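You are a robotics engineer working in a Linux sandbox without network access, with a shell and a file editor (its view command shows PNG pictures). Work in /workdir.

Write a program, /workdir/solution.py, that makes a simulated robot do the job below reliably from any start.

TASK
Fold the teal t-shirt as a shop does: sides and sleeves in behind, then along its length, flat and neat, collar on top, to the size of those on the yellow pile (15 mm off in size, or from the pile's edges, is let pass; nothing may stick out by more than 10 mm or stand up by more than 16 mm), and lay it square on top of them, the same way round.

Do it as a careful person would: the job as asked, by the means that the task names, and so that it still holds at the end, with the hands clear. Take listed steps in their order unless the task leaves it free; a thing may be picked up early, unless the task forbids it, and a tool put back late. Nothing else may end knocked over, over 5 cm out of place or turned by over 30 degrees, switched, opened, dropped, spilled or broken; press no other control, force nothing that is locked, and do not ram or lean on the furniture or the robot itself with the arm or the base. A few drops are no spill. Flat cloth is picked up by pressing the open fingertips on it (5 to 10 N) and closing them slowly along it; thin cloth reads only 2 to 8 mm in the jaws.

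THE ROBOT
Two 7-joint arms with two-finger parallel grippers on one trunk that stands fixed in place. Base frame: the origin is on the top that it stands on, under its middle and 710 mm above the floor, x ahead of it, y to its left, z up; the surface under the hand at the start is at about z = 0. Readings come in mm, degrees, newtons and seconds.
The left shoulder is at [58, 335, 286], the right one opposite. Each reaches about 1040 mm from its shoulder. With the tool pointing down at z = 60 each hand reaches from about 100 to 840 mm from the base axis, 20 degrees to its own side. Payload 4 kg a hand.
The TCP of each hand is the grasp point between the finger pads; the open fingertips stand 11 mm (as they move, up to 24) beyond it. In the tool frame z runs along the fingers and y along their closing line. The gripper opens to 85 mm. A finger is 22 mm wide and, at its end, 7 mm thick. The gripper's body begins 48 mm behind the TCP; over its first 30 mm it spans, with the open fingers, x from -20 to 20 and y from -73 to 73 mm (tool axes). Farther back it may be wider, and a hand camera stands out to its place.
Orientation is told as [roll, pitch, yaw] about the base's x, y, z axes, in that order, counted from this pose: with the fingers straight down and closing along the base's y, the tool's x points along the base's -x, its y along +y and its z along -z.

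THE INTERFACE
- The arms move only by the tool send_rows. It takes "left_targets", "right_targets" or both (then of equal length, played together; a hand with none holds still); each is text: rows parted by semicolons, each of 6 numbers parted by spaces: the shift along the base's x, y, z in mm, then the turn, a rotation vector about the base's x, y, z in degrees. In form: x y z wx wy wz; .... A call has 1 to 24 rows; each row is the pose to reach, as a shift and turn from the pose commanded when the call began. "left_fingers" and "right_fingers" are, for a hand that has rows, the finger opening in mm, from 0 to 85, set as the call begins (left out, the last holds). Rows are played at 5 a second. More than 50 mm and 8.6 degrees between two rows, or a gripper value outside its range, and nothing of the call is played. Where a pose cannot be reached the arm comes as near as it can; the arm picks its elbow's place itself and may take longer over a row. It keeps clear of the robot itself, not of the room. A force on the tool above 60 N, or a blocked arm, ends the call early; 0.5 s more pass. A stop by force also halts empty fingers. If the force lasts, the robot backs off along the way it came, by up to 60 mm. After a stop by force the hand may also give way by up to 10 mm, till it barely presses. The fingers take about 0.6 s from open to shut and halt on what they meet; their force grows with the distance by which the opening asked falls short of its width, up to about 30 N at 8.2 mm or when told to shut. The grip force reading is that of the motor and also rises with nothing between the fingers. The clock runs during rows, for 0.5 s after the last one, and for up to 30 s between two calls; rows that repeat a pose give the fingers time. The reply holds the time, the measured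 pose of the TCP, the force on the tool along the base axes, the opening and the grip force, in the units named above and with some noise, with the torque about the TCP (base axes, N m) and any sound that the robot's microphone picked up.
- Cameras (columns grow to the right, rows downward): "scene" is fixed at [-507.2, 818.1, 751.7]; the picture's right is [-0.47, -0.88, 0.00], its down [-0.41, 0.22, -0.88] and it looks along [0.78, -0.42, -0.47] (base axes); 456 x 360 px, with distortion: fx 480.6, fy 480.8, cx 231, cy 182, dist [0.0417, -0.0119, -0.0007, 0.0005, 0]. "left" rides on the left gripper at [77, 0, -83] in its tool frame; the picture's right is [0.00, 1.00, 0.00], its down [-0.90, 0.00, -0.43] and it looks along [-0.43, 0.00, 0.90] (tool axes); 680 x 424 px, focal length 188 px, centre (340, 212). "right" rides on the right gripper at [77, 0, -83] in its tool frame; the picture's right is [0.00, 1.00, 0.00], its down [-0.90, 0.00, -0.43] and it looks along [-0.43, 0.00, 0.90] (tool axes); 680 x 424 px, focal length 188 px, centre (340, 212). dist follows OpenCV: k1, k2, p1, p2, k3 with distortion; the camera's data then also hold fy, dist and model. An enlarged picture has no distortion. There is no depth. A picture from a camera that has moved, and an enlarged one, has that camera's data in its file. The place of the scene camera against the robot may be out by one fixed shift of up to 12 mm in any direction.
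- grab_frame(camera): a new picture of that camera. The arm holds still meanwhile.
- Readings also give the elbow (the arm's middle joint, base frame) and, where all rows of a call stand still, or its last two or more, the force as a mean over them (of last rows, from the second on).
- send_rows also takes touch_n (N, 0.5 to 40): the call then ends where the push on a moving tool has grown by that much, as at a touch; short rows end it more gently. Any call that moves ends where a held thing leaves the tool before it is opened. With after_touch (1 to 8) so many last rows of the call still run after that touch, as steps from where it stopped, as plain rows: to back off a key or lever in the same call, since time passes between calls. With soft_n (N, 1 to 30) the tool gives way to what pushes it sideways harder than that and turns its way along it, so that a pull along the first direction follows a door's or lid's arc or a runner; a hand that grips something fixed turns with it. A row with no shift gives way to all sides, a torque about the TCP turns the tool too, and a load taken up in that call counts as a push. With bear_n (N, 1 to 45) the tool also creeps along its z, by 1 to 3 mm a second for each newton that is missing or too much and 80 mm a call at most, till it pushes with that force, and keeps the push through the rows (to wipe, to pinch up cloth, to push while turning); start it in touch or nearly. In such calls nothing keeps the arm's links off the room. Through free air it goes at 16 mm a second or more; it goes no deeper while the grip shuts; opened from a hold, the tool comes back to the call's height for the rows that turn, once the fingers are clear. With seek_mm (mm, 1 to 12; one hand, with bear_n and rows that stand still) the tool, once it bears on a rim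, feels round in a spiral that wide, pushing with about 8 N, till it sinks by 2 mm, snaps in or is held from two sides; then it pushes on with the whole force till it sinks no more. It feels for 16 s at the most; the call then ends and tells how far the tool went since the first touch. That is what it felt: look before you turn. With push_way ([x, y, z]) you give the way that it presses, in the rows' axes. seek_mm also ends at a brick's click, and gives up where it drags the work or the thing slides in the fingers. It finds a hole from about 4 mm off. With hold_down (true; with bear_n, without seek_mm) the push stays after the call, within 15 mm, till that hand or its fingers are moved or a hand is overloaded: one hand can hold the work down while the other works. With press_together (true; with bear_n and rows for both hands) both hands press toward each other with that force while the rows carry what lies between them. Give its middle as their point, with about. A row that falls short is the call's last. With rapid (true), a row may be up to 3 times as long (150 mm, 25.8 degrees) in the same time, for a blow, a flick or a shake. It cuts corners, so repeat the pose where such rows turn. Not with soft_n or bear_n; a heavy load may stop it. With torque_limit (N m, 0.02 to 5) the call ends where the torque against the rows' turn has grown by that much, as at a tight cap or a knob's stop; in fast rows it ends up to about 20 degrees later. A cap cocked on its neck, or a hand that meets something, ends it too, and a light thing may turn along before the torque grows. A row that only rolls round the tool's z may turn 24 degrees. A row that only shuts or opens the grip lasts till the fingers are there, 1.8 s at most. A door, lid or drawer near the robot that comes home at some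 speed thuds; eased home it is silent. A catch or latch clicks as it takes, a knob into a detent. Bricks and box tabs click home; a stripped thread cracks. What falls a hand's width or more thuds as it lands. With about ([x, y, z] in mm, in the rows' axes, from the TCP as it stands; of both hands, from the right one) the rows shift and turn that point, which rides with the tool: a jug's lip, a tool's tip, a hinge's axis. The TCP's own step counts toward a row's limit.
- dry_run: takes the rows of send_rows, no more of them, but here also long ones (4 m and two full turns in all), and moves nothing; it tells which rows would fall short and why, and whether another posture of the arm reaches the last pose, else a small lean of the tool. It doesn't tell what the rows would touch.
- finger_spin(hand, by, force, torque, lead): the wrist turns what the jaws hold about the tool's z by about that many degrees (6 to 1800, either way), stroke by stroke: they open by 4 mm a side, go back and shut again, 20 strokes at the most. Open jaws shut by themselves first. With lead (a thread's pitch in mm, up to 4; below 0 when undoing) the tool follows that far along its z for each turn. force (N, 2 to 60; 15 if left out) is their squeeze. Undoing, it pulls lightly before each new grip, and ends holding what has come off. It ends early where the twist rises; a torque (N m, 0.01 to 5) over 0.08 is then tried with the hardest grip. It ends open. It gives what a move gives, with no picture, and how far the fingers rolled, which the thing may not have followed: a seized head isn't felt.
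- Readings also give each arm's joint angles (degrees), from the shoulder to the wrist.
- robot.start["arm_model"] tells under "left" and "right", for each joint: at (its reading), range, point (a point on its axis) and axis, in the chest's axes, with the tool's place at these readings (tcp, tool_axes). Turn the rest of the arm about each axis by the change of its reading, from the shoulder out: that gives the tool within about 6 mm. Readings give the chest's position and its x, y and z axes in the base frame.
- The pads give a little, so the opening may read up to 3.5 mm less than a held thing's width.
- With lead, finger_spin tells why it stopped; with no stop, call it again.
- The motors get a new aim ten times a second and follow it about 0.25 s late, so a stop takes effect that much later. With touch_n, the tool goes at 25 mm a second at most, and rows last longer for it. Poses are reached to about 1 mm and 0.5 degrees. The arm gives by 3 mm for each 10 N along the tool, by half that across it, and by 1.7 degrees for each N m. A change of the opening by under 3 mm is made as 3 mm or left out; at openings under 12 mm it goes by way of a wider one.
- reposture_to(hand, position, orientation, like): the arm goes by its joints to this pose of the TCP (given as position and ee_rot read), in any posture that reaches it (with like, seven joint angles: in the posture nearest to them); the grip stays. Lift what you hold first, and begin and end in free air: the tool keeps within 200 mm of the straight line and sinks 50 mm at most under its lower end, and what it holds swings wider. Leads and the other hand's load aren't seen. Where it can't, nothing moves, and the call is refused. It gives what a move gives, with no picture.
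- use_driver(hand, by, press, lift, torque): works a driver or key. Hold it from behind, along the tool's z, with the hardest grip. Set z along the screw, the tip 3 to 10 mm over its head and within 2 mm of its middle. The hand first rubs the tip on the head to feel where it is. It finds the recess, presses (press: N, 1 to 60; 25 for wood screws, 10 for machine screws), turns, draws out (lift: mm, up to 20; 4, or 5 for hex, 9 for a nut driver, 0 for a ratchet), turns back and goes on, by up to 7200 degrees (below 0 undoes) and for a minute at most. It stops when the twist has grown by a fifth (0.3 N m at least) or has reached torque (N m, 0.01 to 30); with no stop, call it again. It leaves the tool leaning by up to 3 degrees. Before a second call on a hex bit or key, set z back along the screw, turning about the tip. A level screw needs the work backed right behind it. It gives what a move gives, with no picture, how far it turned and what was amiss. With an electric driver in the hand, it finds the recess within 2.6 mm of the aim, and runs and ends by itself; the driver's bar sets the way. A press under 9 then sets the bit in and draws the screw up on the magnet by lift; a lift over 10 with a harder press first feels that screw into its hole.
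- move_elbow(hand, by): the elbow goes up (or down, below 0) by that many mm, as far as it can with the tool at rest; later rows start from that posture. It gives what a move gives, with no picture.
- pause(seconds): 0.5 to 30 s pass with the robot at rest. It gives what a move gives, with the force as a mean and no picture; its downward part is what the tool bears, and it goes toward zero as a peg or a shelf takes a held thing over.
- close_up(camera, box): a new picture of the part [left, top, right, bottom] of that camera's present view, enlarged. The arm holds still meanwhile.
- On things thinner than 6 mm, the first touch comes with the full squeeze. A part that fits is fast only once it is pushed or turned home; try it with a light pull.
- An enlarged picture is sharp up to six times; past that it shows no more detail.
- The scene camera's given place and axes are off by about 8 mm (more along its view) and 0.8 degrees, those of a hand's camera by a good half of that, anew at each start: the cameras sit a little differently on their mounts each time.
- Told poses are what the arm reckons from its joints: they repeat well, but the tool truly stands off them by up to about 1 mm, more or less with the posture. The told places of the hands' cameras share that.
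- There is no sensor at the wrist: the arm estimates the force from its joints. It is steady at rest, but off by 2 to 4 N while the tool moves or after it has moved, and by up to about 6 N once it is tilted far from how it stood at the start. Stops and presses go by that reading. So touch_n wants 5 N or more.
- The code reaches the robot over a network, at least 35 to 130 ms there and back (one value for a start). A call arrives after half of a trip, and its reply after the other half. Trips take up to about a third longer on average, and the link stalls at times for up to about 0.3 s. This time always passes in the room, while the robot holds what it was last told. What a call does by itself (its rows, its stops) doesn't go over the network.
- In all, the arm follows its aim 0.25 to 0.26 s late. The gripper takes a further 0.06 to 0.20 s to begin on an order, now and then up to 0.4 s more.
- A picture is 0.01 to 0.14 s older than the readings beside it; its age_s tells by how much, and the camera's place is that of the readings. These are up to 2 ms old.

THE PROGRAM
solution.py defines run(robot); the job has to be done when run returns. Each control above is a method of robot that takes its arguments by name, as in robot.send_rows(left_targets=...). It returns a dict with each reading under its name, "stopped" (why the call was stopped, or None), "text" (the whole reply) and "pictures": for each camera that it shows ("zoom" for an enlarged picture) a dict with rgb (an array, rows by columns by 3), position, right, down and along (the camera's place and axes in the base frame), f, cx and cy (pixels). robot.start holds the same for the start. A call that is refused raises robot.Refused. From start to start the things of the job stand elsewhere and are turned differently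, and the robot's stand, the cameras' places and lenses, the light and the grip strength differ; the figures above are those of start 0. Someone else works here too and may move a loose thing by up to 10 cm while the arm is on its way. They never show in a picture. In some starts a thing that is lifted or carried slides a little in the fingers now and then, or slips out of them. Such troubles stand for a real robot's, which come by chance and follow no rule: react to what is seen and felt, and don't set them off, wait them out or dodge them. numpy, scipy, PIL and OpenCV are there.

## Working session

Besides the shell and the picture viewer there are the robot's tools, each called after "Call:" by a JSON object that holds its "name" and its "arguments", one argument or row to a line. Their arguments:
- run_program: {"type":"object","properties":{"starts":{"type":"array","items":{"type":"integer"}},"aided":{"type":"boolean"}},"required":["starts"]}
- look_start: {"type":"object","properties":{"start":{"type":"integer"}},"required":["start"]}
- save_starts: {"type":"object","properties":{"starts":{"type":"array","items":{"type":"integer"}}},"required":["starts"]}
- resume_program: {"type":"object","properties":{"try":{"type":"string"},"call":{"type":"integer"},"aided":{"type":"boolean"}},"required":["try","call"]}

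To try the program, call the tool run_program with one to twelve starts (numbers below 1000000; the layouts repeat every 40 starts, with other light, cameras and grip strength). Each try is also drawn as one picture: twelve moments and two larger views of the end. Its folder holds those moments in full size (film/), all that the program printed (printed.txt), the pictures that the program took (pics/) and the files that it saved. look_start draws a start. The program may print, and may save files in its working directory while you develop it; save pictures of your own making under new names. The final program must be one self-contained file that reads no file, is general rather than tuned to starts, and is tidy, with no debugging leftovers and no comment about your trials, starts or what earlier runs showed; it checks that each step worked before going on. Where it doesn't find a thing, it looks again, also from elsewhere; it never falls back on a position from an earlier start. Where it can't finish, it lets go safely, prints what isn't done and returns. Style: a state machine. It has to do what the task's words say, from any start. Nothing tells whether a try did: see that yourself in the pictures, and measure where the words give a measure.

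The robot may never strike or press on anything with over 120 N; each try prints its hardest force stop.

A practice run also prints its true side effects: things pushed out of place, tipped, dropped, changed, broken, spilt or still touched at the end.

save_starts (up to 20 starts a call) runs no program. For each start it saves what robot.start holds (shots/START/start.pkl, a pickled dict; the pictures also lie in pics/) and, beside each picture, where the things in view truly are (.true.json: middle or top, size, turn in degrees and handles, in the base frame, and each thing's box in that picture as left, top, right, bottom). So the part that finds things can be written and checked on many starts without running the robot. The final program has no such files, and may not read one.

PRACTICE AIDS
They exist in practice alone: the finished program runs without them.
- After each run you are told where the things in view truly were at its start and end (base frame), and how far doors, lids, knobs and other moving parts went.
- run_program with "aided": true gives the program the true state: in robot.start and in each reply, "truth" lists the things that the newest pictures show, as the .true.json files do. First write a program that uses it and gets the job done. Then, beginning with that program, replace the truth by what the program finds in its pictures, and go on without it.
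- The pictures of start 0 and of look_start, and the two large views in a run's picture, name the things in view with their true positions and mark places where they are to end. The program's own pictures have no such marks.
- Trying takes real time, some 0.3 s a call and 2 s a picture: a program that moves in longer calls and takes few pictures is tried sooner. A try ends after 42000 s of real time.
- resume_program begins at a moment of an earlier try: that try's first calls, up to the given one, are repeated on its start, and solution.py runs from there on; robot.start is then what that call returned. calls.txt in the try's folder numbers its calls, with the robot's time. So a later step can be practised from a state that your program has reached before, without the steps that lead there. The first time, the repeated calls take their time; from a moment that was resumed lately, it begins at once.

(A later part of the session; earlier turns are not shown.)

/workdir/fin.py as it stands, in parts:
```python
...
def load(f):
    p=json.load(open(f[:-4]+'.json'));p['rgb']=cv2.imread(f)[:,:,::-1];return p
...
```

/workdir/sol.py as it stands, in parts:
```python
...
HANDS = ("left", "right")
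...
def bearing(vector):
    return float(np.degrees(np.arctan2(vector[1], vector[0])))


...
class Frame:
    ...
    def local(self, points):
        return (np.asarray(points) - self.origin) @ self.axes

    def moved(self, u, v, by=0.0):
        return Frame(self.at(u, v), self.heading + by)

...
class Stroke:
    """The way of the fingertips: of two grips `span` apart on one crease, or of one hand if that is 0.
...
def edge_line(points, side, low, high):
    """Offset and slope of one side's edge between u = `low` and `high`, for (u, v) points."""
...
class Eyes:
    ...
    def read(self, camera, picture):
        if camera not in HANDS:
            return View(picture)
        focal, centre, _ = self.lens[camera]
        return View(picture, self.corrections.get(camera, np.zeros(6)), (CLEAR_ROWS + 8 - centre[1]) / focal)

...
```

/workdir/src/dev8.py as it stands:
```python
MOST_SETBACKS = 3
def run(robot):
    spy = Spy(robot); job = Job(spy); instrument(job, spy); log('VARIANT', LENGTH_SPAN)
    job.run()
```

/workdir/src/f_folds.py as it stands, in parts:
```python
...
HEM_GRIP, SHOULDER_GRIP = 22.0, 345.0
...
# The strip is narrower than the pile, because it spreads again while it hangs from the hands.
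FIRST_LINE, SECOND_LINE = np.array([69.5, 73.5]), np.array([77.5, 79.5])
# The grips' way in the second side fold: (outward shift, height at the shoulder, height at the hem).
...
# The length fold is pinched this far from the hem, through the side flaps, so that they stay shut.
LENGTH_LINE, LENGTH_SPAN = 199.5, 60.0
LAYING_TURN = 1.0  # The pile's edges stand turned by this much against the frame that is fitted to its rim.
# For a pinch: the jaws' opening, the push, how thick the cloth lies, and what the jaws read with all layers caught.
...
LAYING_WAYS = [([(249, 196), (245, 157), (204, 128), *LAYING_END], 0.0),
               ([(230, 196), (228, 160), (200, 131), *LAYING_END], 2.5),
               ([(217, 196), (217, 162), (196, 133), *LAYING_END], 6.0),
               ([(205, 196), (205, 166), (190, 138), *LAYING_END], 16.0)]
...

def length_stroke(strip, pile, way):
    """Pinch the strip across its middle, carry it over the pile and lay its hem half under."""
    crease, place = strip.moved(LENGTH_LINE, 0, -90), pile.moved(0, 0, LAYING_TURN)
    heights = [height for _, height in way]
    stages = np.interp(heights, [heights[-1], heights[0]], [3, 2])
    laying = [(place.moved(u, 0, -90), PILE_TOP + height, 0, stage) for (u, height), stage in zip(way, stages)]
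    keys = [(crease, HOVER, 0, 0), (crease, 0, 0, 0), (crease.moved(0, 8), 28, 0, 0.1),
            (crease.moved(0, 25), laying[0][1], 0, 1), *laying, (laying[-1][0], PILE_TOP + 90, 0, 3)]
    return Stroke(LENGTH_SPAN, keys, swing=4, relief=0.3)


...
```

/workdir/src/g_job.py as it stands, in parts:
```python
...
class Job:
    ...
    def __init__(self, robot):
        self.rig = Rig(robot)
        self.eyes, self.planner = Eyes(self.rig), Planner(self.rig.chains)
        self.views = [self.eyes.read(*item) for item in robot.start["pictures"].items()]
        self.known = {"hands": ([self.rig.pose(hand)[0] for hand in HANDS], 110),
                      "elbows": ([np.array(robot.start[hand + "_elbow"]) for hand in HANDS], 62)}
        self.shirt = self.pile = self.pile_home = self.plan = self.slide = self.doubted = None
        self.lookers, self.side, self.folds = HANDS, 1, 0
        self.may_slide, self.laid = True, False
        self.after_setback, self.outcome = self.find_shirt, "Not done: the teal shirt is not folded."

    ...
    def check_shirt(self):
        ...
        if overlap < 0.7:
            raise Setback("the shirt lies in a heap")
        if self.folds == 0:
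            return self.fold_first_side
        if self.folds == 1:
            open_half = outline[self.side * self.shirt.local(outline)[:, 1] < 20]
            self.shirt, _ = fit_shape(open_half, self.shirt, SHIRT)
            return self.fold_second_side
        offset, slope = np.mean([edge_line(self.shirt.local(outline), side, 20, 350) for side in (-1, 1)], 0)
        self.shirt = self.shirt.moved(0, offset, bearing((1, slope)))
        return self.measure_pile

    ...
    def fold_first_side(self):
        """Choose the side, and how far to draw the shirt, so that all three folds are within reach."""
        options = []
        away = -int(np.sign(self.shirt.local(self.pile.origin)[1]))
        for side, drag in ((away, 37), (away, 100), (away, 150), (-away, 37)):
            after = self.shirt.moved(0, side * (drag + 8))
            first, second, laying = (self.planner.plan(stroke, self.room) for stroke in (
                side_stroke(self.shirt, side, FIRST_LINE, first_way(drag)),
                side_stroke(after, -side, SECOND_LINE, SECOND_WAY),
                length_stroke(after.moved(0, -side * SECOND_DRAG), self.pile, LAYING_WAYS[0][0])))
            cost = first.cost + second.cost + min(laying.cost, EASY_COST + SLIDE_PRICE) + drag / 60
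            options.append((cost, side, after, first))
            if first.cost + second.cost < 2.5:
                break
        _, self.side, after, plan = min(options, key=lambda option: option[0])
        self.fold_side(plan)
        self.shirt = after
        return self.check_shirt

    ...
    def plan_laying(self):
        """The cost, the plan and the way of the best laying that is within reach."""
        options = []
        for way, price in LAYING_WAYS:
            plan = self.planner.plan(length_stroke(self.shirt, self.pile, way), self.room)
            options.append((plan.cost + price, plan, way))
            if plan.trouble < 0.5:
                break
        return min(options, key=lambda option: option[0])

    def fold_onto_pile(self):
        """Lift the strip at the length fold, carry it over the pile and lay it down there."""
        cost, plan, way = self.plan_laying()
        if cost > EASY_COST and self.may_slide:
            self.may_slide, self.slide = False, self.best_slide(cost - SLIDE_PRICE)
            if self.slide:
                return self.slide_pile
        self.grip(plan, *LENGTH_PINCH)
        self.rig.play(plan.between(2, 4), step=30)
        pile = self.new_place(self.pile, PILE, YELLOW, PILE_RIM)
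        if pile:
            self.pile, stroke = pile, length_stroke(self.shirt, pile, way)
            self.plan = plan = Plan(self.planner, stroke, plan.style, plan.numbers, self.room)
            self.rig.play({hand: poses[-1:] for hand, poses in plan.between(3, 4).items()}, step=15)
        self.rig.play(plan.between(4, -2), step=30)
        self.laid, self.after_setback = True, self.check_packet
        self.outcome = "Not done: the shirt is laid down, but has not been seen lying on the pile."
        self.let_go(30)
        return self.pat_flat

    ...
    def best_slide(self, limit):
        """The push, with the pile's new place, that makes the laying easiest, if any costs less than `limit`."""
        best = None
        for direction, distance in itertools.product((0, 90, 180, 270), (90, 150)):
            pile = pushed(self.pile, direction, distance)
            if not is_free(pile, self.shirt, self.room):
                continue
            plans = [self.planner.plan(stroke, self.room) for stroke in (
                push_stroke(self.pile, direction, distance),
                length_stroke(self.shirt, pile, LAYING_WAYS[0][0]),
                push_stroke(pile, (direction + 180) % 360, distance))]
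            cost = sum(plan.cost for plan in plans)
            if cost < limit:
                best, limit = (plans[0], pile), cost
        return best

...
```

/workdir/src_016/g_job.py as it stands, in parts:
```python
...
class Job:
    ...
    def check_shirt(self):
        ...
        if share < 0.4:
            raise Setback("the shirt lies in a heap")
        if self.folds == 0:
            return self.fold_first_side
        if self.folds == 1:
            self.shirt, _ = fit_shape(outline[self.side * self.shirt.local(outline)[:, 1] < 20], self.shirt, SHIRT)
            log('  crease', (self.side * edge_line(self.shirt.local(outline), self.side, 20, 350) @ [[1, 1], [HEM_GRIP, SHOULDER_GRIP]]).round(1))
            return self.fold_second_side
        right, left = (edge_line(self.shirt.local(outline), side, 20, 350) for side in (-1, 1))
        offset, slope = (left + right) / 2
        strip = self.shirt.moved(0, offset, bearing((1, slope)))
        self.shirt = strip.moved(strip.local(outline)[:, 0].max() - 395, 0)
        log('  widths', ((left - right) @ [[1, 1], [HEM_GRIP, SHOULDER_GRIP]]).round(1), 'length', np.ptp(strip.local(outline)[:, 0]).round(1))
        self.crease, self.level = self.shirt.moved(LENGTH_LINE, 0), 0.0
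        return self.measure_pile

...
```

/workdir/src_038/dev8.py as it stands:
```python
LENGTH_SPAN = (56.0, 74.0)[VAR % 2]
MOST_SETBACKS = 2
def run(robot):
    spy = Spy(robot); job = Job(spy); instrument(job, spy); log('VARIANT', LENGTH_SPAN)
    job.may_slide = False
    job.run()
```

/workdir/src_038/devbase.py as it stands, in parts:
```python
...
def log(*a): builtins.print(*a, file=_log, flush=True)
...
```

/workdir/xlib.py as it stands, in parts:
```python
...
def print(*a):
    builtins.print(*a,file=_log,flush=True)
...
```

Call:
{"name": "run_program", "arguments": {
  "starts": [2201,2202,2208,2212,2221,2227,2200,2203,2213,2222,2238,2261],
  "aided": true
}}

```text
start 2201: the program ran to its end; ended at 276 s after 99 calls; force stops 0; side effects: none; picture: runs/045_start2201/film.png
truly, at the start (base frame, mm): teal t-shirt middle [319.0, -3.0, 2.0], its own corners (two of the hem, then the upper outer ends) [[118.0, 153.0, 2.0], [109.0, -148.0, 3.0], [413.0, -236.0, 3.0], [427.0, 224.0, 3.0]], the middle of its top edge [499.0, -9.0, 2.0], 100% lying open; window handle middle [799.0, 106.0, 367.0], turned to 0.0 degrees (shut 0.0, open 90.0); yellow shampoo bar box middle [330.0, -343.0, 15.0], turned -93.0 degrees; purple scalp oil box middle [410.0, -410.0, 17.0], turned -88.0 degrees; folded yellow t-shirt middle [266.0, 372.0, 30.0], turned -114.0 degrees; folded yellow t-shirt middle [258.0, 378.0, 10.0], turned -116.0 degrees; green curl butter jar middle [240.0, -350.0, 21.0], turned -97.0 degrees; silver edge balm tin middle [310.0, -435.0, 14.0], turned -81.0 degrees; pink hair mask jar middle [220.0, -435.0, 21.0], turned -86.0 degrees
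truly, at the end (base frame, mm): teal t-shirt middle [259.0, 374.0, 53.0], its own corners (two of the hem, then the upper outer ends) [[347.0, 347.0, 50.0], [339.0, 330.0, 58.0], [322.0, 398.0, 50.0], [258.0, 332.0, 53.0]], the middle of its top edge [350.0, 340.0, 61.0], 26% lying open; folded yellow t-shirt middle [266.0, 372.0, 30.0], turned -114.0 degrees; folded yellow t-shirt middle [258.0, 378.0, 10.0], turned -116.0 degrees
truly, parts that move: window handle turns from 0 (shut) to 90 (open) degrees: 0 at the start, 0 to 0 on the way, 0 at the end
Not done: the folded shirt is 18 mm off the pile's outline.

start 2202: the program ran to its end; ended at 274 s after 93 calls; force stops 0; side effects: none; picture: runs/045_start2202/film.png
truly, at the start (base frame, mm): teal t-shirt middle [380.0, 240.0, 2.0], its own corners (two of the hem, then the upper outer ends) [[165.0, 376.0, 2.0], [186.0, 76.0, 3.0], [497.0, 18.0, 3.0], [465.0, 477.0, 3.0]], the middle of its top edge [560.0, 253.0, 2.0], 100% lying open; yellow shampoo bar box middle [330.0, -143.0, 15.0], turned -93.0 degrees; folded yellow t-shirt middle [191.0, 534.0, 30.0], turned -88.0 degrees; green curl butter jar middle [240.0, -150.0, 21.0], turned -97.0 degrees; purple scalp oil box middle [410.0, -210.0, 17.0], turned -88.0 degrees; folded yellow t-shirt middle [186.0, 539.0, 10.0], turned -91.0 degrees; silver edge balm tin middle [310.0, -235.0, 14.0], turned -81.0 degrees; pink hair mask jar middle [220.0, -235.0, 21.0], turned -86.0 degrees
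truly, at the end (base frame, mm): teal t-shirt middle [181.0, 535.0, 53.0], its own corners (two of the hem, then the upper outer ends) [[279.0, 577.0, 48.0], [274.0, 523.0, 53.0], [225.0, 570.0, 51.0], [197.0, 490.0, 55.0]], the middle of its top edge [277.0, 538.0, 57.0], 27% lying open; folded yellow t-shirt middle [191.0, 534.0, 30.0], turned -88.0 degrees; folded yellow t-shirt middle [186.0, 539.0, 10.0], turned -91.0 degrees
truly, parts that move: window handle turns from 0 (shut) to 90 (open) degrees: 0 at the start, 0 to 0 on the way, 0 at the end
The teal shirt lies folded on the yellow pile, within 7 mm of its outline.

start 2208: the program ran to its end; ended at 242 s after 94 calls; force stops 0; side effects: none; picture: runs/045_start2208/film.png
truly, at the start (base frame, mm): teal t-shirt middle [330.0, -10.0, 2.0], its own corners (two of the hem, then the upper outer ends) [[115.0, 126.0, 2.0], [136.0, -174.0, 3.0], [447.0, -233.0, 3.0], [415.0, 227.0, 3.0]], the middle of its top edge [510.0, 3.0, 2.0], 100% lying open; window handle middle [749.0, 56.0, 367.0], turned to 0.0 degrees (shut 0.0, open 90.0); purple scalp oil box middle [360.0, -460.0, 17.0], turned -88.0 degrees; yellow shampoo bar box middle [280.0, -393.0, 15.0], turned -93.0 degrees; folded yellow t-shirt middle [262.0, 332.0, 30.0], turned -77.0 degrees; folded yellow t-shirt middle [255.0, 339.0, 10.0], turned -79.0 degrees; silver edge balm tin middle [260.0, -485.0, 14.0], turned -81.0 degrees
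truly, at the end (base frame, mm): teal t-shirt middle [251.0, 330.0, 53.0], its own corners (two of the hem, then the upper outer ends) [[334.0, 374.0, 51.0], [348.0, 325.0, 48.0], [275.0, 383.0, 51.0], [264.0, 294.0, 55.0]], the middle of its top edge [345.0, 354.0, 49.0], 26% lying open; folded yellow t-shirt middle [262.0, 332.0, 30.0], turned -77.0 degrees; folded yellow t-shirt middle [255.0, 339.0, 10.0], turned -79.0 degrees
truly, parts that move: window handle turns from 0 (shut) to 90 (open) degrees: 0 at the start, 0 to 0 on the way, 0 at the end
The teal shirt lies folded on the yellow pile, within 10 mm of its outline.

start 2212: the program ran to its end; ended at 230 s after 92 calls; force stops 0; side effects: none; picture: runs/045_start2212/film.png
truly, at the start (base frame, mm): teal t-shirt middle [240.0, -80.0, 2.0], its own corners (two of the hem, then the upper outer ends) [[376.0, 135.0, 2.0], [76.0, 114.0, 3.0], [18.0, -197.0, 3.0], [477.0, -164.0, 3.0]], the middle of its top edge [253.0, -259.0, 2.0], 100% lying open; window handle middle [307.0, -498.0, 367.0], turned to 0.0 degrees (shut 0.0, open 90.0); folded yellow t-shirt middle [515.0, 86.0, 30.0], turned -165.0 degrees; folded yellow t-shirt middle [522.0, 93.0, 10.0], turned -167.0 degrees
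truly, at the end (base frame, mm): teal t-shirt middle [517.0, 98.0, 51.0], its own corners (two of the hem, then the upper outer ends) [[575.0, 16.0, 50.0], [525.0, 0.0, 51.0], [554.0, 60.0, 54.0], [485.0, 57.0, 54.0]], the middle of its top edge [550.0, 9.0, 56.0], 29% lying open; folded yellow t-shirt middle [515.0, 86.0, 30.0], turned -165.0 degrees; folded yellow t-shirt middle [522.0, 93.0, 10.0], turned -167.0 degrees
truly, parts that move: window handle turns from 0 (shut) to 90 (open) degrees: 0 at the start, 0 to 0 on the way, 0 at the end
The teal shirt lies folded on the yellow pile, within 7 mm of its outline.

start 2221: the simulator could not run this start; take another

start 2227: the program ran to its end; ended at 273 s after 97 calls; force stops 0; side effects: none; picture: runs/045_start2227/film.png
truly, at the start (base frame, mm): teal t-shirt middle [395.0, 132.0, 2.0], its own corners (two of the hem, then the upper outer ends) [[195.0, 289.0, 2.0], [185.0, -12.0, 2.0], [488.0, -102.0, 3.0], [503.0, 358.0, 3.0]], the middle of its top edge [575.0, 126.0, 2.0], 100% lying open; folded yellow t-shirt middle [291.0, 528.0, 30.0], turned -97.0 degrees; folded yellow t-shirt middle [285.0, 533.0, 10.0], turned -99.0 degrees; yellow shampoo bar box middle [330.0, -193.0, 15.0], turned -93.0 degrees; green curl butter jar middle [240.0, -200.0, 21.0], turned -97.0 degrees; purple scalp oil box middle [410.0, -260.0, 17.0], turned -88.0 degrees; silver edge balm tin middle [310.0, -285.0, 14.0], turned -81.0 degrees; pink hair mask jar middle [220.0, -285.0, 21.0], turned -86.0 degrees
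truly, at the end (base frame, mm): teal t-shirt middle [281.0, 528.0, 53.0], its own corners (two of the hem, then the upper outer ends) [[380.0, 536.0, 54.0], [375.0, 493.0, 48.0], [324.0, 560.0, 50.0], [291.0, 474.0, 56.0]], the middle of its top edge [373.0, 513.0, 55.0], 25% lying open; folded yellow t-shirt middle [291.0, 528.0, 30.0], turned -97.0 degrees; folded yellow t-shirt middle [285.0, 533.0, 10.0], turned -99.0 degrees
truly, parts that move: window handle turns from 0 (shut) to 90 (open) degrees: 0 at the start, 0 to 0 on the way, 0 at the end
The teal shirt lies folded on the yellow pile, within 9 mm of its outline.

start 2200: the program ran to its end; ended at 248 s after 92 calls; force stops 0; side effects: none; picture: runs/045_start2200/film.png
truly, at the start (base frame, mm): teal t-shirt middle [417.0, 241.0, 2.0], its own corners (two of the hem, then the upper outer ends) [[188.0, 353.0, 2.0], [242.0, 56.0, 3.0], [557.0, 32.0, 3.0], [475.0, 485.0, 3.0]], the middle of its top edge [594.0, 273.0, 2.0], 100% lying open; yellow shampoo bar box middle [330.0, -93.0, 15.0], turned -93.0 degrees; folded yellow t-shirt middle [234.0, 628.0, 30.0], turned -100.0 degrees; green curl butter jar middle [240.0, -100.0, 21.0], turned -97.0 degrees; folded yellow t-shirt middle [227.0, 633.0, 10.0], turned -102.0 degrees; purple scalp oil box middle [410.0, -160.0, 17.0], turned -88.0 degrees; silver edge balm tin middle [310.0, -185.0, 14.0], turned -81.0 degrees; pink hair mask jar middle [220.0, -185.0, 21.0], turned -86.0 degrees
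truly, at the end (base frame, mm): teal t-shirt middle [228.0, 631.0, 52.0], its own corners (two of the hem, then the upper outer ends) [[334.0, 647.0, 55.0], [318.0, 612.0, 54.0], [281.0, 641.0, 46.0], [245.0, 574.0, 55.0]], the middle of its top edge [319.0, 615.0, 58.0], 26% lying open; folded yellow t-shirt middle [234.0, 628.0, 30.0], turned -100.0 degrees; folded yellow t-shirt middle [227.0, 633.0, 10.0], turned -102.0 degrees
truly, parts that move: brown carton left bottom flap turns from 90 (shut) to 0 (open) degrees: 0 at the start, 0 to 0 on the way, 0 at the end; brown carton left wall turns from 90 (shut) to 0 (open) degrees: 2 at the start, 2 to 2 on the way, 2 at the end
The teal shirt lies folded on the yellow pile, within 10 mm of its outline.

start 2203: the program ran to its end; ended at 255 s after 94 calls; force stops 0; side effects: none; picture: runs/045_start2203/film.png
truly, at the start (base frame, mm): teal t-shirt middle [380.0, 290.0, 2.0], its own corners (two of the hem, then the upper outer ends) [[165.0, 426.0, 2.0], [186.0, 126.0, 3.0], [497.0, 67.0, 3.0], [465.0, 527.0, 3.0]], the middle of its top edge [560.0, 303.0, 2.0], 100% lying open; folded yellow t-shirt middle [232.0, 642.0, 30.0], turned -88.0 degrees; yellow shampoo bar box middle [330.0, -93.0, 15.0], turned -93.0 degrees; folded yellow t-shirt middle [227.0, 646.0, 10.0], turned -90.0 degrees; green curl butter jar middle [240.0, -100.0, 21.0], turned -97.0 degrees; purple scalp oil box middle [410.0, -160.0, 17.0], turned -88.0 degrees; silver edge balm tin middle [310.0, -185.0, 14.0], turned -81.0 degrees; pink hair mask jar middle [220.0, -185.0, 21.0], turned -86.0 degrees
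truly, at the end (base frame, mm): teal t-shirt middle [223.0, 642.0, 53.0], its own corners (two of the hem, then the upper outer ends) [[321.0, 662.0, 56.0], [311.0, 649.0, 60.0], [255.0, 687.0, 51.0], [255.0, 589.0, 52.0]], the middle of its top edge [317.0, 645.0, 63.0], 26% lying open; folded yellow t-shirt middle [232.0, 642.0, 30.0], turned -87.0 degrees; folded yellow t-shirt middle [227.0, 646.0, 10.0], turned -90.0 degrees
The teal shirt lies folded on the yellow pile, within 11 mm of its outline.

start 2213: the program ran to its end; ended at 264 s after 100 calls; force stops 0; side effects: none; picture: runs/045_start2213/film.png
truly, at the start (base frame, mm): teal t-shirt middle [334.0, 141.0, 2.0], its own corners (two of the hem, then the upper outer ends) [[120.0, 279.0, 2.0], [138.0, -21.0, 2.0], [448.0, -83.0, 3.0], [421.0, 377.0, 3.0]], the middle of its top edge [514.0, 152.0, 2.0], 100% lying open; yellow shampoo bar box middle [280.0, -193.0, 15.0], turned -93.0 degrees; folded yellow t-shirt middle [166.0, 530.0, 30.0], turned -89.0 degrees; purple scalp oil box middle [360.0, -260.0, 17.0], turned -88.0 degrees; folded yellow t-shirt middle [161.0, 534.0, 10.0], turned -92.0 degrees; green curl butter jar middle [190.0, -200.0, 21.0], turned -97.0 degrees; window handle middle [749.0, 256.0, 367.0], turned to 0.0 degrees (shut 0.0, open 90.0); silver edge balm tin middle [260.0, -285.0, 14.0], turned -81.0 degrees; pink hair mask jar middle [170.0, -285.0, 21.0], turned -86.0 degrees
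truly, at the end (base frame, mm): teal t-shirt middle [163.0, 530.0, 52.0], its own corners (two of the hem, then the upper outer ends) [[262.0, 578.0, 49.0], [261.0, 503.0, 50.0], [204.0, 562.0, 52.0], [209.0, 487.0, 54.0]], the middle of its top edge [254.0, 535.0, 56.0], 28% lying open; folded yellow t-shirt middle [166.0, 529.0, 30.0], turned -89.0 degrees; folded yellow t-shirt middle [161.0, 534.0, 10.0], turned -92.0 degrees
truly, parts that move: window handle turns from 0 (shut) to 90 (open) degrees: 0 at the start, 0 to 0 on the way, 0 at the end
The teal shirt lies folded on the yellow pile, within 13 mm of its outline.

start 2222: the program ran to its end; ended at 241 s after 101 calls; force stops 0; side effects: none; picture: runs/045_start2222/film.png
truly, at the start (base frame, mm): teal t-shirt middle [400.0, 190.0, 2.0], its own corners (two of the hem, then the upper outer ends) [[174.0, 307.0, 2.0], [221.0, 9.0, 3.0], [535.0, -22.0, 3.0], [464.0, 433.0, 3.0]], the middle of its top edge [578.0, 217.0, 2.0], 100% lying open; folded yellow t-shirt middle [194.0, 557.0, 30.0], turned -116.0 degrees; folded yellow t-shirt middle [186.0, 563.0, 10.0], turned -119.0 degrees; yellow shampoo bar box middle [330.0, -143.0, 15.0], turned -93.0 degrees; green curl butter jar middle [240.0, -150.0, 21.0], turned -97.0 degrees; purple scalp oil box middle [410.0, -210.0, 17.0], turned -88.0 degrees; silver edge balm tin middle [310.0, -235.0, 14.0], turned -81.0 degrees; pink hair mask jar middle [220.0, -235.0, 21.0], turned -86.0 degrees
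truly, at the end (base frame, mm): teal t-shirt middle [187.0, 564.0, 52.0], its own corners (two of the hem, then the upper outer ends) [[292.0, 546.0, 51.0], [266.0, 496.0, 54.0], [245.0, 578.0, 50.0], [184.0, 522.0, 54.0]], the middle of its top edge [271.0, 534.0, 63.0], 27% lying open; folded yellow t-shirt middle [194.0, 557.0, 30.0], turned -116.0 degrees; folded yellow t-shirt middle [186.0, 563.0, 10.0], turned -119.0 degrees
truly, parts that move: window handle turns from 0 (shut) to 90 (open) degrees: 0 at the start, 0 to 0 on the way, 0 at the end; brown carton left bottom flap turns from 90 (shut) to 0 (open) degrees: 0 at the start, 0 to 0 on the way, 0 at the end
The teal shirt lies folded on the yellow pile, within 8 mm of its outline.

start 2238: the program ran to its end; ended at 245 s after 94 calls; force stops 0; side effects: none; picture: runs/045_start2238/film.png
truly, at the start (base frame, mm): teal t-shirt middle [360.0, 199.0, 2.0], its own corners (two of the hem, then the upper outer ends) [[134.0, 315.0, 2.0], [181.0, 18.0, 2.0], [495.0, -13.0, 3.0], [424.0, 442.0, 3.0]], the middle of its top edge [538.0, 227.0, 2.0], 100% lying open; yellow shampoo bar box middle [330.0, -143.0, 15.0], turned -93.0 degrees; green curl butter jar middle [240.0, -150.0, 21.0], turned -97.0 degrees; folded yellow t-shirt middle [168.0, 534.0, 30.0], turned -114.0 degrees; purple scalp oil box middle [410.0, -210.0, 17.0], turned -88.0 degrees; folded yellow t-shirt middle [160.0, 540.0, 10.0], turned -116.0 degrees; silver edge balm tin middle [310.0, -235.0, 14.0], turned -81.0 degrees; pink hair mask jar middle [220.0, -235.0, 21.0], turned -86.0 degrees
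truly, at the end (base frame, mm): teal t-shirt middle [161.0, 535.0, 53.0], its own corners (two of the hem, then the upper outer ends) [[253.0, 511.0, 54.0], [239.0, 485.0, 53.0], [221.0, 542.0, 50.0], [170.0, 486.0, 54.0]], the middle of its top edge [250.0, 501.0, 56.0], 27% lying open; folded yellow t-shirt middle [168.0, 534.0, 30.0], turned -114.0 degrees; folded yellow t-shirt middle [160.0, 540.0, 10.0], turned -116.0 degrees
truly, parts that move: brown carton left top flap turns from 90 (shut) to 0 (open) degrees: 0 at the start, 0 to 0 on the way, 0 at the end; brown carton left wall turns from 90 (shut) to 0 (open) degrees: 2 at the start, 2 to 2 on the way, 2 at the end
The teal shirt lies folded on the yellow pile, within 3 mm of its outline.

start 2261: the program ran to its end; ended at 272 s after 99 calls; force stops 0; side effects: none; picture: runs/045_start2261/film.png
truly, at the start (base frame, mm): teal t-shirt middle [283.0, -58.0, 2.0], its own corners (two of the hem, then the upper outer ends) [[82.0, 98.0, 2.0], [73.0, -203.0, 3.0], [377.0, -291.0, 3.0], [391.0, 169.0, 3.0]], the middle of its top edge [463.0, -64.0, 2.0], 100% lying open; folded yellow t-shirt middle [281.0, 351.0, 30.0], turned -79.0 degrees; purple scalp oil box middle [360.0, -460.0, 17.0], turned -88.0 degrees; yellow shampoo bar box middle [280.0, -393.0, 15.0], turned -93.0 degrees; folded yellow t-shirt middle [274.0, 358.0, 10.0], turned -82.0 degrees; window handle middle [749.0, 56.0, 367.0], turned to 0.0 degrees (shut 0.0, open 90.0); silver edge balm tin middle [260.0, -485.0, 14.0], turned -81.0 degrees
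truly, at the end (base frame, mm): teal t-shirt middle [273.0, 348.0, 52.0], its own corners (two of the hem, then the upper outer ends) [[364.0, 395.0, 55.0], [372.0, 349.0, 51.0], [310.0, 368.0, 45.0], [307.0, 305.0, 54.0]], the middle of its top edge [364.0, 367.0, 53.0], 26% lying open; folded yellow t-shirt middle [281.0, 351.0, 30.0], turned -79.0 degrees; folded yellow t-shirt middle [274.0, 358.0, 10.0], turned -82.0 degrees
truly, parts that move: window handle turns from 0 (shut) to 90 (open) degrees: 0 at the start, 0 to 0 on the way, 0 at the end
The teal shirt lies folded on the yellow pile, within 9 mm of its outline.
```

```bash
cd /workdir; ls runs/045_start2221 2>/dev/null | head; cat > sm.sh <<'E'
for d in runs/$1*; do [ -f $d/log.txt ] && echo $d $(grep -A2 '^shut' $d/log.txt | grep -o 'op [0-9.]*' | cut -c4- | tr '\n' ' ') $(grep edge_line $d/log.txt | tr -d ' ' | cut -c10-) $(grep 'plan fold_onto' $d/log.txt | head -1| grep -o '\[.*'); done
E
[ -f runs/045_start2221/log.txt ] || mv runs/045_start2221 tmp/ 2>/dev/null; python fin2.py '045*'; bash sm.sh 045
```

```text
log.txt
pics
printed.txt
solution.py
v00_measure_shirt.pkl
v01_measure_shirt.pkl
v02_find_pile.pkl
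v03_fold_first_side.pkl
v04_fold_first_side.pkl
runs/045_start2221 no packet
     crease collar right left dwid | w0 wmid flare | hemL hemR slvR slvL neck | top
60.0
2200    -1     3    -8    -2   -10   152   165    18    37    -0    22   -50     3    70 7.6/7.9
2201     1     4    -9    -9   -18   151   159    11    10    -9    46   -40     5    70 7.9/7.9
2202     3     2     1    -7    -6   156   168    18    42   -12    36   -44     3    70 7.8/7.8
2203    -2     2    -7    -4   -11   158   163    11    19     6    46   -52     2    71 8.4/7.7
2208    -1     4    -3    -7   -10   155   167    15    26   -25    47   -38     4    71 7.1/7.6
2212     2     1    -1     7     6   162   178    24    41   -11    31   -36    15    67 6.5/7.6
2213    -3     3     3    10    13   156   183    37    50   -25    34   -41     7    68 6.8/8.4
2222    -0    -1    -8     0    -8   152   168    20    35   -21    42   -36    15    71 7.6/7.2
2227     4    -3    -5    -4    -9   157   164    14    20   -23    37   -53    -3    70 6.3/7.1
2238     0     1    -1    -2    -3   146   167    31    15   -14    31   -41     5    72 7.9/7.6
2261    -0     2    -6    -3    -9   153   166    18    30   -17    13   -49     2    69 7.9/6.8
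mean  -0.1   1.4  -4.0  -1.9  -5.9 154.4 168.0  19.7  29.5 -13.8  35.0 -43.5   5.2  69.9
sd     2.0   2.1   3.9   5.5   8.2   4.0   6.5   7.7  11.9   9.7  10.2   6.0   5.2   1.4
runs/045_start2200 4.0 3.3 3.6 3.6 7.6 7.9 (-1,[-75.6,-78.9]) (1,[76.1,78.3]) [0, -3, 1, 1, 0, 3, 3, 40, 10, -7, 10, -19, -4, 2]
runs/045_start2201 4.3 4.0 3.6 3.2 7.9 7.9 (-1,[-75.2,-77.7]) (1,[75.9,75.8]) [-4, -17, -1, 1, 1, 1, 33, 23, 0, 6, -1, -8, 6, 1]
runs/045_start2202 4.7 3.7 4.0 3.7 7.8 7.8 (-1,[-74.2,-81.9]) (1,[74.1,81.5]) [0, -11, 0, -1, 1, 2, 7, 30, 5, 0, 14, -20, -3, 3]
runs/045_start2203 4.0 4.0 4.0 3.5 8.4 7.7 (-1,[-75.6,-80.3]) (1,[76.4,80.5]) [-6, -6, -1, -4, 3, -3, 7, 50, 10, 4, 21, -2, 3, 2]
runs/045_start2208 3.6 4.1 4.3 3.2 7.1 7.6 (-1,[-76.8,-78.7]) (1,[76.7,78.6]) [-5, -20, 1, 0, 2, -20, 13, 20, 1, 9, 5, -7, -4, 2]
runs/045_start2212 3.0 3.0 3.4 3.4 6.5 7.6 (-1,[-74.7,-87.5]) (1,[75.7,80.6]) [-23, 22, 3, 0, 9, -3, -10, -18, 5, -5, -5, -16, 0, 4]
runs/045_start2213 4.0 3.5 3.5 2.4 3.5 3.3 6.8 8.4 (-1,[-73.9,-82.4]) (1,[74.0,82.5]) [-13, -22, 1, -5, -1, 5, 10, 34, 2, 0, 2, -24, 6, 10]
runs/045_start2221
runs/045_start2222 3.6 3.2 4.0 2.8 4.0 6.0 7.6 7.2 (-1,[-74.8,-78.3]) (1,[74.4,79.0]) [-19, -28, 1, 9, 5, 3, -2, 29, -2, -1, -5, -33, 17, -1]
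runs/045_start2227 4.4 4.4 4.0 4.0 6.3 7.1 (-1,[-74.7,-79.4]) (1,[74.9,78.8]) [-3, -8, 0, -3, 1, 3, 6, 32, 6, -3, 9, -1, 4, 0]
runs/045_start2238 3.6 4.3 4.0 4.0 7.9 7.6 (-1,[-74.5,-79.3]) (1,[64.8,79.8]) [-19, -30, 2, 11, 7, 1, -2, 27, 0, -5, -7, -38, 3, -4]
runs/045_start2261 4.0 4.0 3.6 3.6 7.9 6.8 (-1,[-76.6,-78.3]) (1,[76.7,77.8]) [33, -27, 1, 2, 7, -12, -2, 14, 3, -7, 12, -1, -2, 4]
```

View /workdir/tmp/m.png

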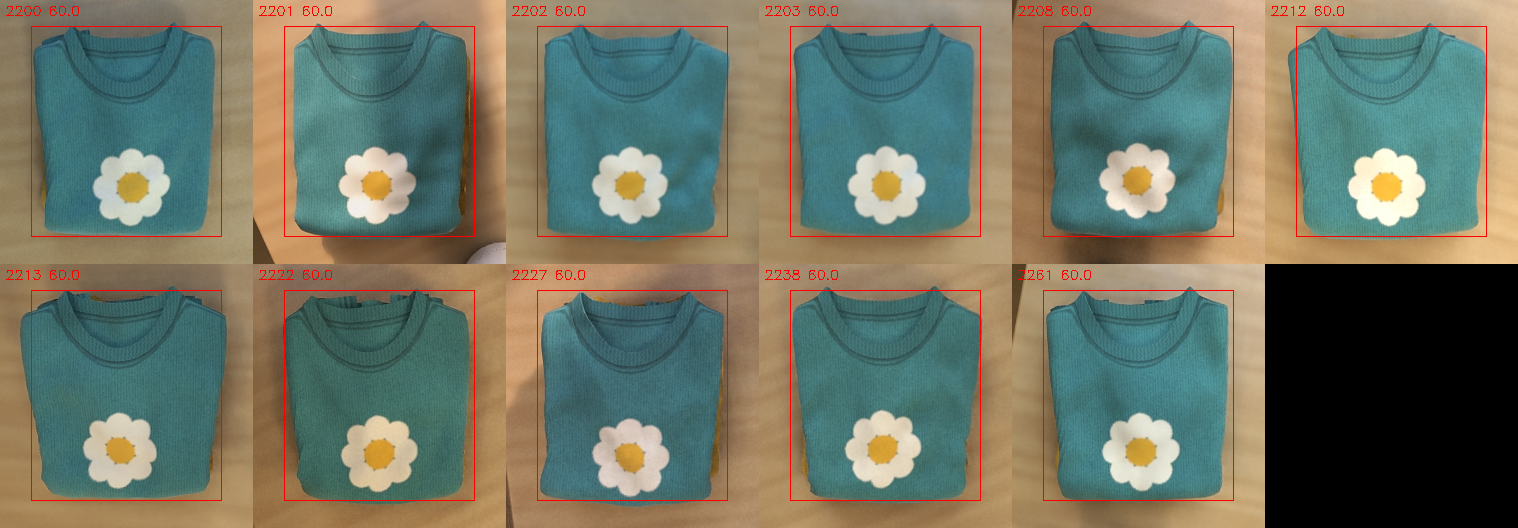

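```bash
cd /workdir; tail -12 runs/045_start2221/log.txt | cut -c1-220; cat runs/045_start2221/printed.txt; ls runs/045_start2221
python - <<'E'
import numpy as np
rows=[]
for g,span in (('034',94),('035',94),('036',94),('037',94),('044',56)):
    for r in np.load('tmp/sw%s.npy'%g): rows.append([span,*r])
for r in np.load('tmp/sw038.npy'): rows.append([56 if r[0]<2120 else 74,*r])
for n,h,s,d in ((2200,151.7,157.2,-10),(2201,151.1,153.5,-18),(2202,148.3,163.4,-6),(2203,152,160.8,-11),(2208,153.5,157.3,-10),(2212,150.4,168.1,6),(2213,147.9,164.9,13),(2222,149.2,157.3,-8),(2227,149.6,158.2,-9),(2238,139.3,159.1,-3),(2261,153.3,156.1,-9)): rows.append([60,n,h,s,d,0])
R=np.array(rows);R=R[~np.isnan(R).any(1)]
for name,m in (('<=60',R[:,0]<=60),('74',R[:,0]==74),('94',R[:,0]==94)):
    X=np.c_[np.ones(m.sum()),R[m,2]-150,R[m,3]-158];c,*_=np.linalg.lstsq(X,R[m,4],rcond=None);print(name,m.sum(),c.round(2),(R[m,4]-X@c).std().round(1))
E
```

```text
rows t=77.0 real 381 
     left [104.0, -123.0, 75.9] [0.2, -15.3, 177.8] F [0.1, -0.2, 0.0] op 30.0 J [72.2, 39.4, -3.5, 99.7, -17.2, 46.7, -60.2]
     right [420.2, -135.6, 74.3] [-0.1, -0.2, 177.7] F [-1.0, 0.1, -0.1] op 29.6 J [26.8, 32.8, -1.6, 111.7, 1.1, 35.6, -31.4]
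   T {'centre': [283.0, -58.0, 2.0], 'corners': [[377.0, -291.0, 3.0], [391.0, 169.0, 3.0], [82.0, 98.0, 2.0], [73.0, -203.0, 3.0]], 'top_z': 9.0, 'own_corners': [[82.0, 98.0, 2.0], [73.0, -203.0, 3.0], [377.0, -291.0, 3
   T {'centre': [283.0, -58.0, 2.0], 'corners': [[377.0, -291.0, 3.0], [391.0, 169.0, 3.0], [82.0, 98.0, 2.0], [73.0, -203.0, 3.0]], 'top_z': 9.0, 'own_corners': [[82.0, 98.0, 2.0], [73.0, -203.0, 3.0], [377.0, -291.0, 3
  new_place ('teal', None)
rows t=78.3 real 396 
     left [103.4, -122.7, 30.9] [0.0, -15.4, 177.7] F [-0.5, 1.0, 0.5] op 30.0 J [71.6, 44.4, -4.3, 100.9, -18.1, 40.9, -58.2]
     right [419.9, -135.7, 28.5] [-0.1, -0.3, 177.7] F [-0.9, -0.5, -0.2] op 29.6 J [27.1, 38.5, -1.3, 113.3, 1.2, 28.3, -31.5]
rows t=79.5 real 455 
     left [103.4, -123.4, 26.5] [0.3, -15.3, 177.7] F [0.0, 2.6, 9.3] op 30.4 J [71.5, 44.9, -4.4, 101.1, -18.2, 40.0, -57.9]
     right [420.6, -135.1, 25.7] [-0.1, -0.2, 177.7] F [-1.8, 0.0, 11.5] op 30.0 J [27.2, 38.9, -1.2, 113.4, 1.2, 27.8, -31.5]
log.txt
pics
printed.txt
solution.py
v00_measure_shirt.pkl
v01_measure_shirt.pkl
v02_find_pile.pkl
v03_fold_first_side.pkl
v04_fold_first_side.pkl
<=60 29 [-6.16  0.29  1.33] 4.6
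74 6 [3.56 0.31 1.52] 7.6
94 48 [ 4.43 -0.33  1.15] 6.4
```

```bash
cd /workdir; mv runs/045_start2221 tmp/; cp -r src src_045; python - <<'E'
p='src/f_folds.py';s=open(p).read()
s=s.replace("np.array([77.5, 79.5])","np.array([78.0, 80.0])")
s=s.replace("LENGTH_LINE, LENGTH_SPAN = 199.5, 60.0\n","""LENGTH_LINE = 199.5
# A strip spreads more from grips that are farther apart, so their span follows its width at the shoulders.
STRIP_WIDTHS, LENGTH_SPANS = (153.0, 161.0), (74.0, 60.0)
""")
s=s.replace("def length_stroke(strip, pile, way):","def length_stroke(strip, span, pile, way=LAYING_WAYS[0][0]):")
s=s.replace("Stroke(LENGTH_SPAN, keys","Stroke(span, keys")
open(p,'w').write(s)
p='src/g_job.py';s=open(p).read()
s=s.replace("self.lookers, self.side, self.folds = HANDS, 1, 0","self.lookers, self.side, self.folds, self.span = HANDS, 1, 0, min(LENGTH_SPANS)")
s=s.replace("""        offset, slope = np.mean([edge_line(self.shirt.local(outline), side, 20, 350) for side in (-1, 1)], 0)
        self.shirt = self.shirt.moved(0, offset, bearing((1, slope)))
""","""        right, left = (edge_line(self.shirt.local(outline), side, 20, 350) for side in (-1, 1))
        offset, slope = (right + left) / 2
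        self.shirt = self.shirt.moved(0, offset, bearing((1, slope)))
        self.span = float(np.interp((left - right) @ (1, SHOULDER_GRIP), STRIP_WIDTHS, LENGTH_SPANS))
""")
s=s.replace("SECOND_DRAG), self.pile, LAYING_WAYS[0][0])))","SECOND_DRAG), self.span, self.pile)))")
s=s.replace("length_stroke(self.shirt, self.pile, way)","length_stroke(self.shirt, self.span, self.pile, way)")
s=s.replace("length_stroke(self.shirt, pile, way)","length_stroke(self.shirt, self.span, pile, way)")
s=s.replace("length_stroke(self.shirt, pile, LAYING_WAYS[0][0])","length_stroke(self.shirt, self.span, pile)")
open(p,'w').write(s)
E
sed -i "s/log('VARIANT', LENGTH_SPAN)/log('VARIANT', 0)/" src/dev8.py
grep -n "length_stroke\|LENGTH_SPAN" src/f_folds.py src/g_job.py
./build.sh g_job.py devbase.py dev8.py; timeout 560 ./mall.sh 24 20 6 33; python msum.py 24 20 6 33
```

```text
src/f_folds.py:18:STRIP_WIDTHS, LENGTH_SPANS = (153.0, 161.0), (74.0, 60.0)
src/f_folds.py:51:def length_stroke(strip, span, pile, way=LAYING_WAYS[0][0]):
src/g_job.py:24:        self.lookers, self.side, self.folds, self.span = HANDS, 1, 0, min(LENGTH_SPANS)
src/g_job.py:169:        self.span = float(np.interp((left - right) @ (1, SHOULDER_GRIP), STRIP_WIDTHS, LENGTH_SPANS))
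src/g_job.py:255:                length_stroke(after.moved(0, -side * SECOND_DRAG), self.span, self.pile)))
src/g_job.py:274:            plan = self.planner.plan(length_stroke(self.shirt, self.span, self.pile, way), self.room)
src/g_job.py:291:            self.pile, stroke = pile, length_stroke(self.shirt, self.span, pile, way)
src/g_job.py:351:                length_stroke(self.shirt, self.span, pile),
24 | 0.8 0.7 73.1 | 0.7 | 71.2 58.6 50.2 51.6 .. 6.4 slide ["Not done: the folded shirt is 20 mm off the pile's outline."] cpu 156 t 193 24 
20 | 0.4 0.5 47.4 | 0.5 | 44.3 32.7 17.7 11.1 .. 4.4  ["Not done: the folded shirt is 19 mm off the pile's outline."] cpu 116 t 165 21 
6 | 0.9 0.7 52.4 | 0.7 | 52.7 48.1 38.9 22.7 .. 6.0 slide ["Not done: the folded shirt is 19 mm off the pile's outline."] cpu 177 t 198 25 
33 | 0.9 0.7 39.0 | 0.6 | 42.8 31.3 18.9 14.4 .. 5.7 slide ["Not done: the folded shirt is 20 mm off the pile's outline."] cpu 172 t 198 25 
```

```bash
cd /workdir; timeout 570 ./mall.sh 23 7 17 15; python msum.py 23 7 17 15; ./build.sh g_job.py; cp solution.py sol.py; awk 'length>120' solution.py; python -m pyflakes solution.py 2>/dev/null; wc -l solution.py
```

```text
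23 | 0.1 0.1 17.7 | 0.1 | 17.3 10.2 29.7 26.7 .. 4.9  ["Not done: the folded shirt is 19 mm off the pile's outline."] cpu 84 t 171 22 bad 4 [('rows', 149, 167, 11), ('rows', 150, 167, 11), ('rows', 150, 166, 12), ('rows', 150, 1
7 | 1.5 21.8 15.7 0.7 0.7 16.9 | 0.7 | 16.3 0.0 56.3 0.6 .. 3.6 slide ["Not done: the folded shirt is 19 mm off the pile's outline."] cpu 161 t 197 25 
17 | 1.1 0.8 17.9 | 0.7 | 15.6 0.1 66.3 2.0 .. 3.8 slide ["Not done: the folded shirt is 19 mm off the pile's outline."] cpu 147 t 192 24 
15 | 0.2 0.0 12.3 | 0.0 | 13.0 3.7 69.5 4.2 .. 5.6 slide ["Not done: the folded shirt is 20 mm off the pile's outline."] cpu 132 t 202 26 
1262 solution.py
```

```bash
cd /workdir; grep -H 'plan fold_onto' runs/03[45]_start11{00,03,40,43,80}/log.txt 2>/dev/null | grep "'left': (-1" | cut -c1-175; grep -n 'plan fold_onto\|bad' tmp/o23.txt tmp/o20.txt | cut -c1-220; grep -n "bad" mock1.py
```

```text
runs/034_start1100/log.txt:plan fold_onto_pile trouble 20.6 cost 28.8 {'left': (-1, 0), 'right': (1, 0)} [2, -16, -4, 0, 23, -2, -4, 29, 5, -7, 36, -4, -6, -20]
runs/034_start1100/log.txt:plan fold_onto_pile trouble 10.2 cost 19.3 {'left': (-1, 0), 'right': (1, 0)} [-5, -13, -3, 2, 24, 2, -1, 34, 10, 11, 34, -11, -7, -10]
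runs/034_start1100/log.txt:plan fold_onto_pile trouble 4.6 cost 13.8 {'left': (-1, 0), 'right': (1, 0)} [-11, -7, -2, -5, 26, 2, 24, 35, 5, 9, 35, -14, -5, -7]
runs/034_start1100/log.txt:plan fold_onto_pile trouble 25.3 cost 35.1 {'left': (-1, 0), 'right': (1, 1)} [17, -3, 2, -2, 19, -13, -9, 23, -3, 28, 49, 3, -15, -7]
runs/034_start1103/log.txt:plan fold_onto_pile trouble 0.7 cost 10.8 {'left': (-1, 0), 'right': (1, 0)} [6, -15, 0, 8, 30, 4, 8, 27, -1, -10, 23, -43, 10, -19]
runs/034_start1103/log.txt:plan fold_onto_pile trouble 0.0 cost 6.3 {'left': (-1, 0), 'right': (1, 1)} [7, -16, -1, 13, 20, -1, -7, 11, 0, -4, 21, -38, -2, -10]
runs/034_start1103/log.txt:plan fold_onto_pile trouble 3.3 cost 18.2 {'left': (-1, 0), 'right': (1, 0)} [1, -1, 4, 5, 18, 7, -34, 40, 4, -20, 54, -23, -26, 11]
runs/034_start1103/log.txt:plan fold_onto_pile trouble 24.5 cost 32.9 {'left': (-1, 0), 'right': (1, 0)} [27, -22, -4, 17, 19, -10, -10, 16, -13, -11, -4, -37, 1, 10]
runs/035_start1140/log.txt:plan fold_onto_pile trouble 26.2 cost 34.4 {'left': (-1, 0), 'right': (1, 0)} [6, -14, -4, -2, 25, 3, 5, 28, 6, 2, 38, -3, -3, -12]
runs/035_start1140/log.txt:plan fold_onto_pile trouble 14.9 cost 23.2 {'left': (-1, 0), 'right': (1, 0)} [-2, -13, 0, 1, 21, 2, -13, 33, 7, -1, 35, -3, -20, -10]
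runs/035_start1140/log.txt:plan fold_onto_pile trouble 1.4 cost 13.6 {'left': (-1, 0), 'right': (1, 1)} [4, -4, -1, -10, 29, 3, 9, 26, -4, 1, 55, -11, -18, 8]
runs/035_start1140/log.txt:plan fold_onto_pile trouble 0.0 cost 8.7 {'left': (-1, 0), 'right': (1, 1)} [0, -6, 0, 8, 15, 4, 18, 19, 3, 1, 50, -14, -13, -3]
runs/035_start1140/log.txt:plan fold_onto_pile trouble 28.2 cost 39.3 {'left': (-1, 0), 'right': (1, 1)} [-8, -1, 6, 9, 23, 0, 0, 24, 4, -1, 55, 1, -6, -8]
runs/035_start1143/log.txt:plan fold_onto_pile trouble 1.3 cost 10.6 {'left': (-1, 0), 'right': (1, 0)} [13, -18, -4, 5, 32, 3, -8, 24, -4, -7, 28, -30, -11, -12]
runs/035_start1143/log.txt:plan fold_onto_pile trouble 0.0 cost 6.8 {'left': (-1, 0), 'right': (1, 1)} [5, -15, -2, 8, 24, -3, -10, 12, 0, 11, 23, -38, -6, -12]
runs/035_start1143/log.txt:plan fold_onto_pile trouble 14.8 cost 23.7 {'left': (-1, 0), 'right': (1, 1)} [-6, 2, 3, 9, 20, 2, -7, 28, 4, -5, 45, -15, -9, -7]
runs/035_start1180/log.txt:plan fold_onto_pile trouble 27.7 cost 35.3 {'left': (-1, 0), 'right': (1, 0)} [2, -13, -5, 3, 21, 3, 1, 29, 4, 1, 37, -4, -5, -16]
runs/035_start1180/log.txt:plan fold_onto_pile trouble 16.3 cost 24.6 {'left': (-1, 0), 'right': (1, 0)} [0, -10, -3, 1, 19, 7, 1, 34, 9, 6, 34, -4, -21, -6]
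runs/035_start1180/log.txt:plan fold_onto_pile trouble 8.8 cost 19.2 {'left': (-1, 0), 'right': (1, 0)} [-15, -8, -1, 6, 22, 7, -8, 42, 9, 3, 31, -20, 4, -17]
runs/035_start1180/log.txt:plan fold_onto_pile trouble 5.4 cost 13.6 {'left': (-1, 0), 'right': (1, 0)} [-6, -11, -1, -1, 24, 6, -10, 34, 4, -3, 34, -9, 1, -13]
runs/035_start1180/log.txt:plan fold_onto_pile trouble 32.7 cost 41.2 {'left': (-1, 0), 'right': (1, 1)} [19, -4, 9, -4, 17, 23, 16, 19, -5, 10, 40, 0, -11, -14]
tmp/o23.txt:37:plan fold_onto_pile trouble 4.1 cost 17.3 {'left': (-1, 0), 'right': (1, 0)} [-6, -17, -1, 17, 38, 9, -6, 37, -2, -7, 28, -36, 12, -18]
tmp/o23.txt:38:plan fold_onto_pile trouble 0.0 cost 10.2 {'left': (-1, 0), 'right': (1, 0)} [6, -18, -3, 13, 29, -1, 1, 36, -5, -6, 17, -36, 8, -15]
tmp/o23.txt:39:plan fold_onto_pile trouble 20.5 cost 29.7 {'right': (0, 1)} [1, 0, 0, 0, 0, 0, -57, 55, 0, 0, 0, 0, 0, 2]
tmp/o23.txt:40:plan fold_onto_pile trouble 14.1 cost 26.7 {'left': (-1, 0), 'right': (1, 1)} [-4, -3, 2, 8, 21, 1, 35, 36, 3, -3, 52, -16, -18, 3]
tmp/o23.txt:41:plan fold_onto_pile trouble 0.0 cost 4.9 {'right': (0, 1)} [1, 0, 0, 2, 2, -1, -26, 43, -1, 2, 0, 1, -3, 5]
tmp/o23.txt:51:23 cpu 84 t 171 repostures 22 bad 4 [('rows', 149, 167, 11), ('rows', 150, 167, 11), ('rows', 150, 166, 12), ('rows', 150, 166, 12)]
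tmp/o20.txt:37:plan fold_onto_pile trouble 31.8 cost 44.3 {'left': (-1, 0), 'right': (1, 1)} [-8, -17, -7, 7, 25, 1, 31, 29, 4, -2, 52, 1, -13, -11]
tmp/o20.txt:38:plan fold_onto_pile trouble 21.5 cost 32.7 {'left': (-1, 0), 'right': (1, 0)} [-5, -17, -7, 8, 17, 0, -2, 46, 10, 7, 30, -10, -7, -24]
tmp/o20.txt:39:plan fold_onto_pile trouble 6.2 cost 17.7 {'left': (-1, 0), 'right': (1, 1)} [-15, -15, 0, 8, 25, 3, -17, 23, 1, -9, 55, -3, -6, -6]
tmp/o20.txt:40:plan fold_onto_pile trouble 1.5 cost 11.1 {'left': (-1, 0), 'right': (1, 1)} [13, -17, -3, -3, 18, 2, -5, 24, 0, -1, 51, -6, -7, -9]
tmp/o20.txt:41:plan fold_onto_pile trouble 0.0 cost 3.7 {'right': (0, 0)} [3, 0, 0, 0, 0, 0, -18, 38, 0, 0, 0, 0, -1, 1]
tmp/o20.txt:42:plan fold_onto_pile trouble 23.6 cost 36.2 {'left': (-1, 0), 'right': (1, 1)} [-10, -9, 7, 11, 23, 14, -24, 29, 1, -5, 55, 1, -11, -1]
tmp/o20.txt:43:plan fold_onto_pile trouble 0.0 cost 4.4 {'right': (0, 1)} [-4, 0, 0, -3, 0, -1, -20, 41, 0, 1, -1, 1, -1, 0]
tmp/o20.txt:53:20 cpu 116 t 165 repostures 21 bad 0 []
67:    print(n,'cpu %.0f'%(time.time()-t),'t %.0f'%m.t,'repostures',m.moves,'bad',len(m.worst),m.worst[::max(1,len(m.worst)//4)],flush=True)
```

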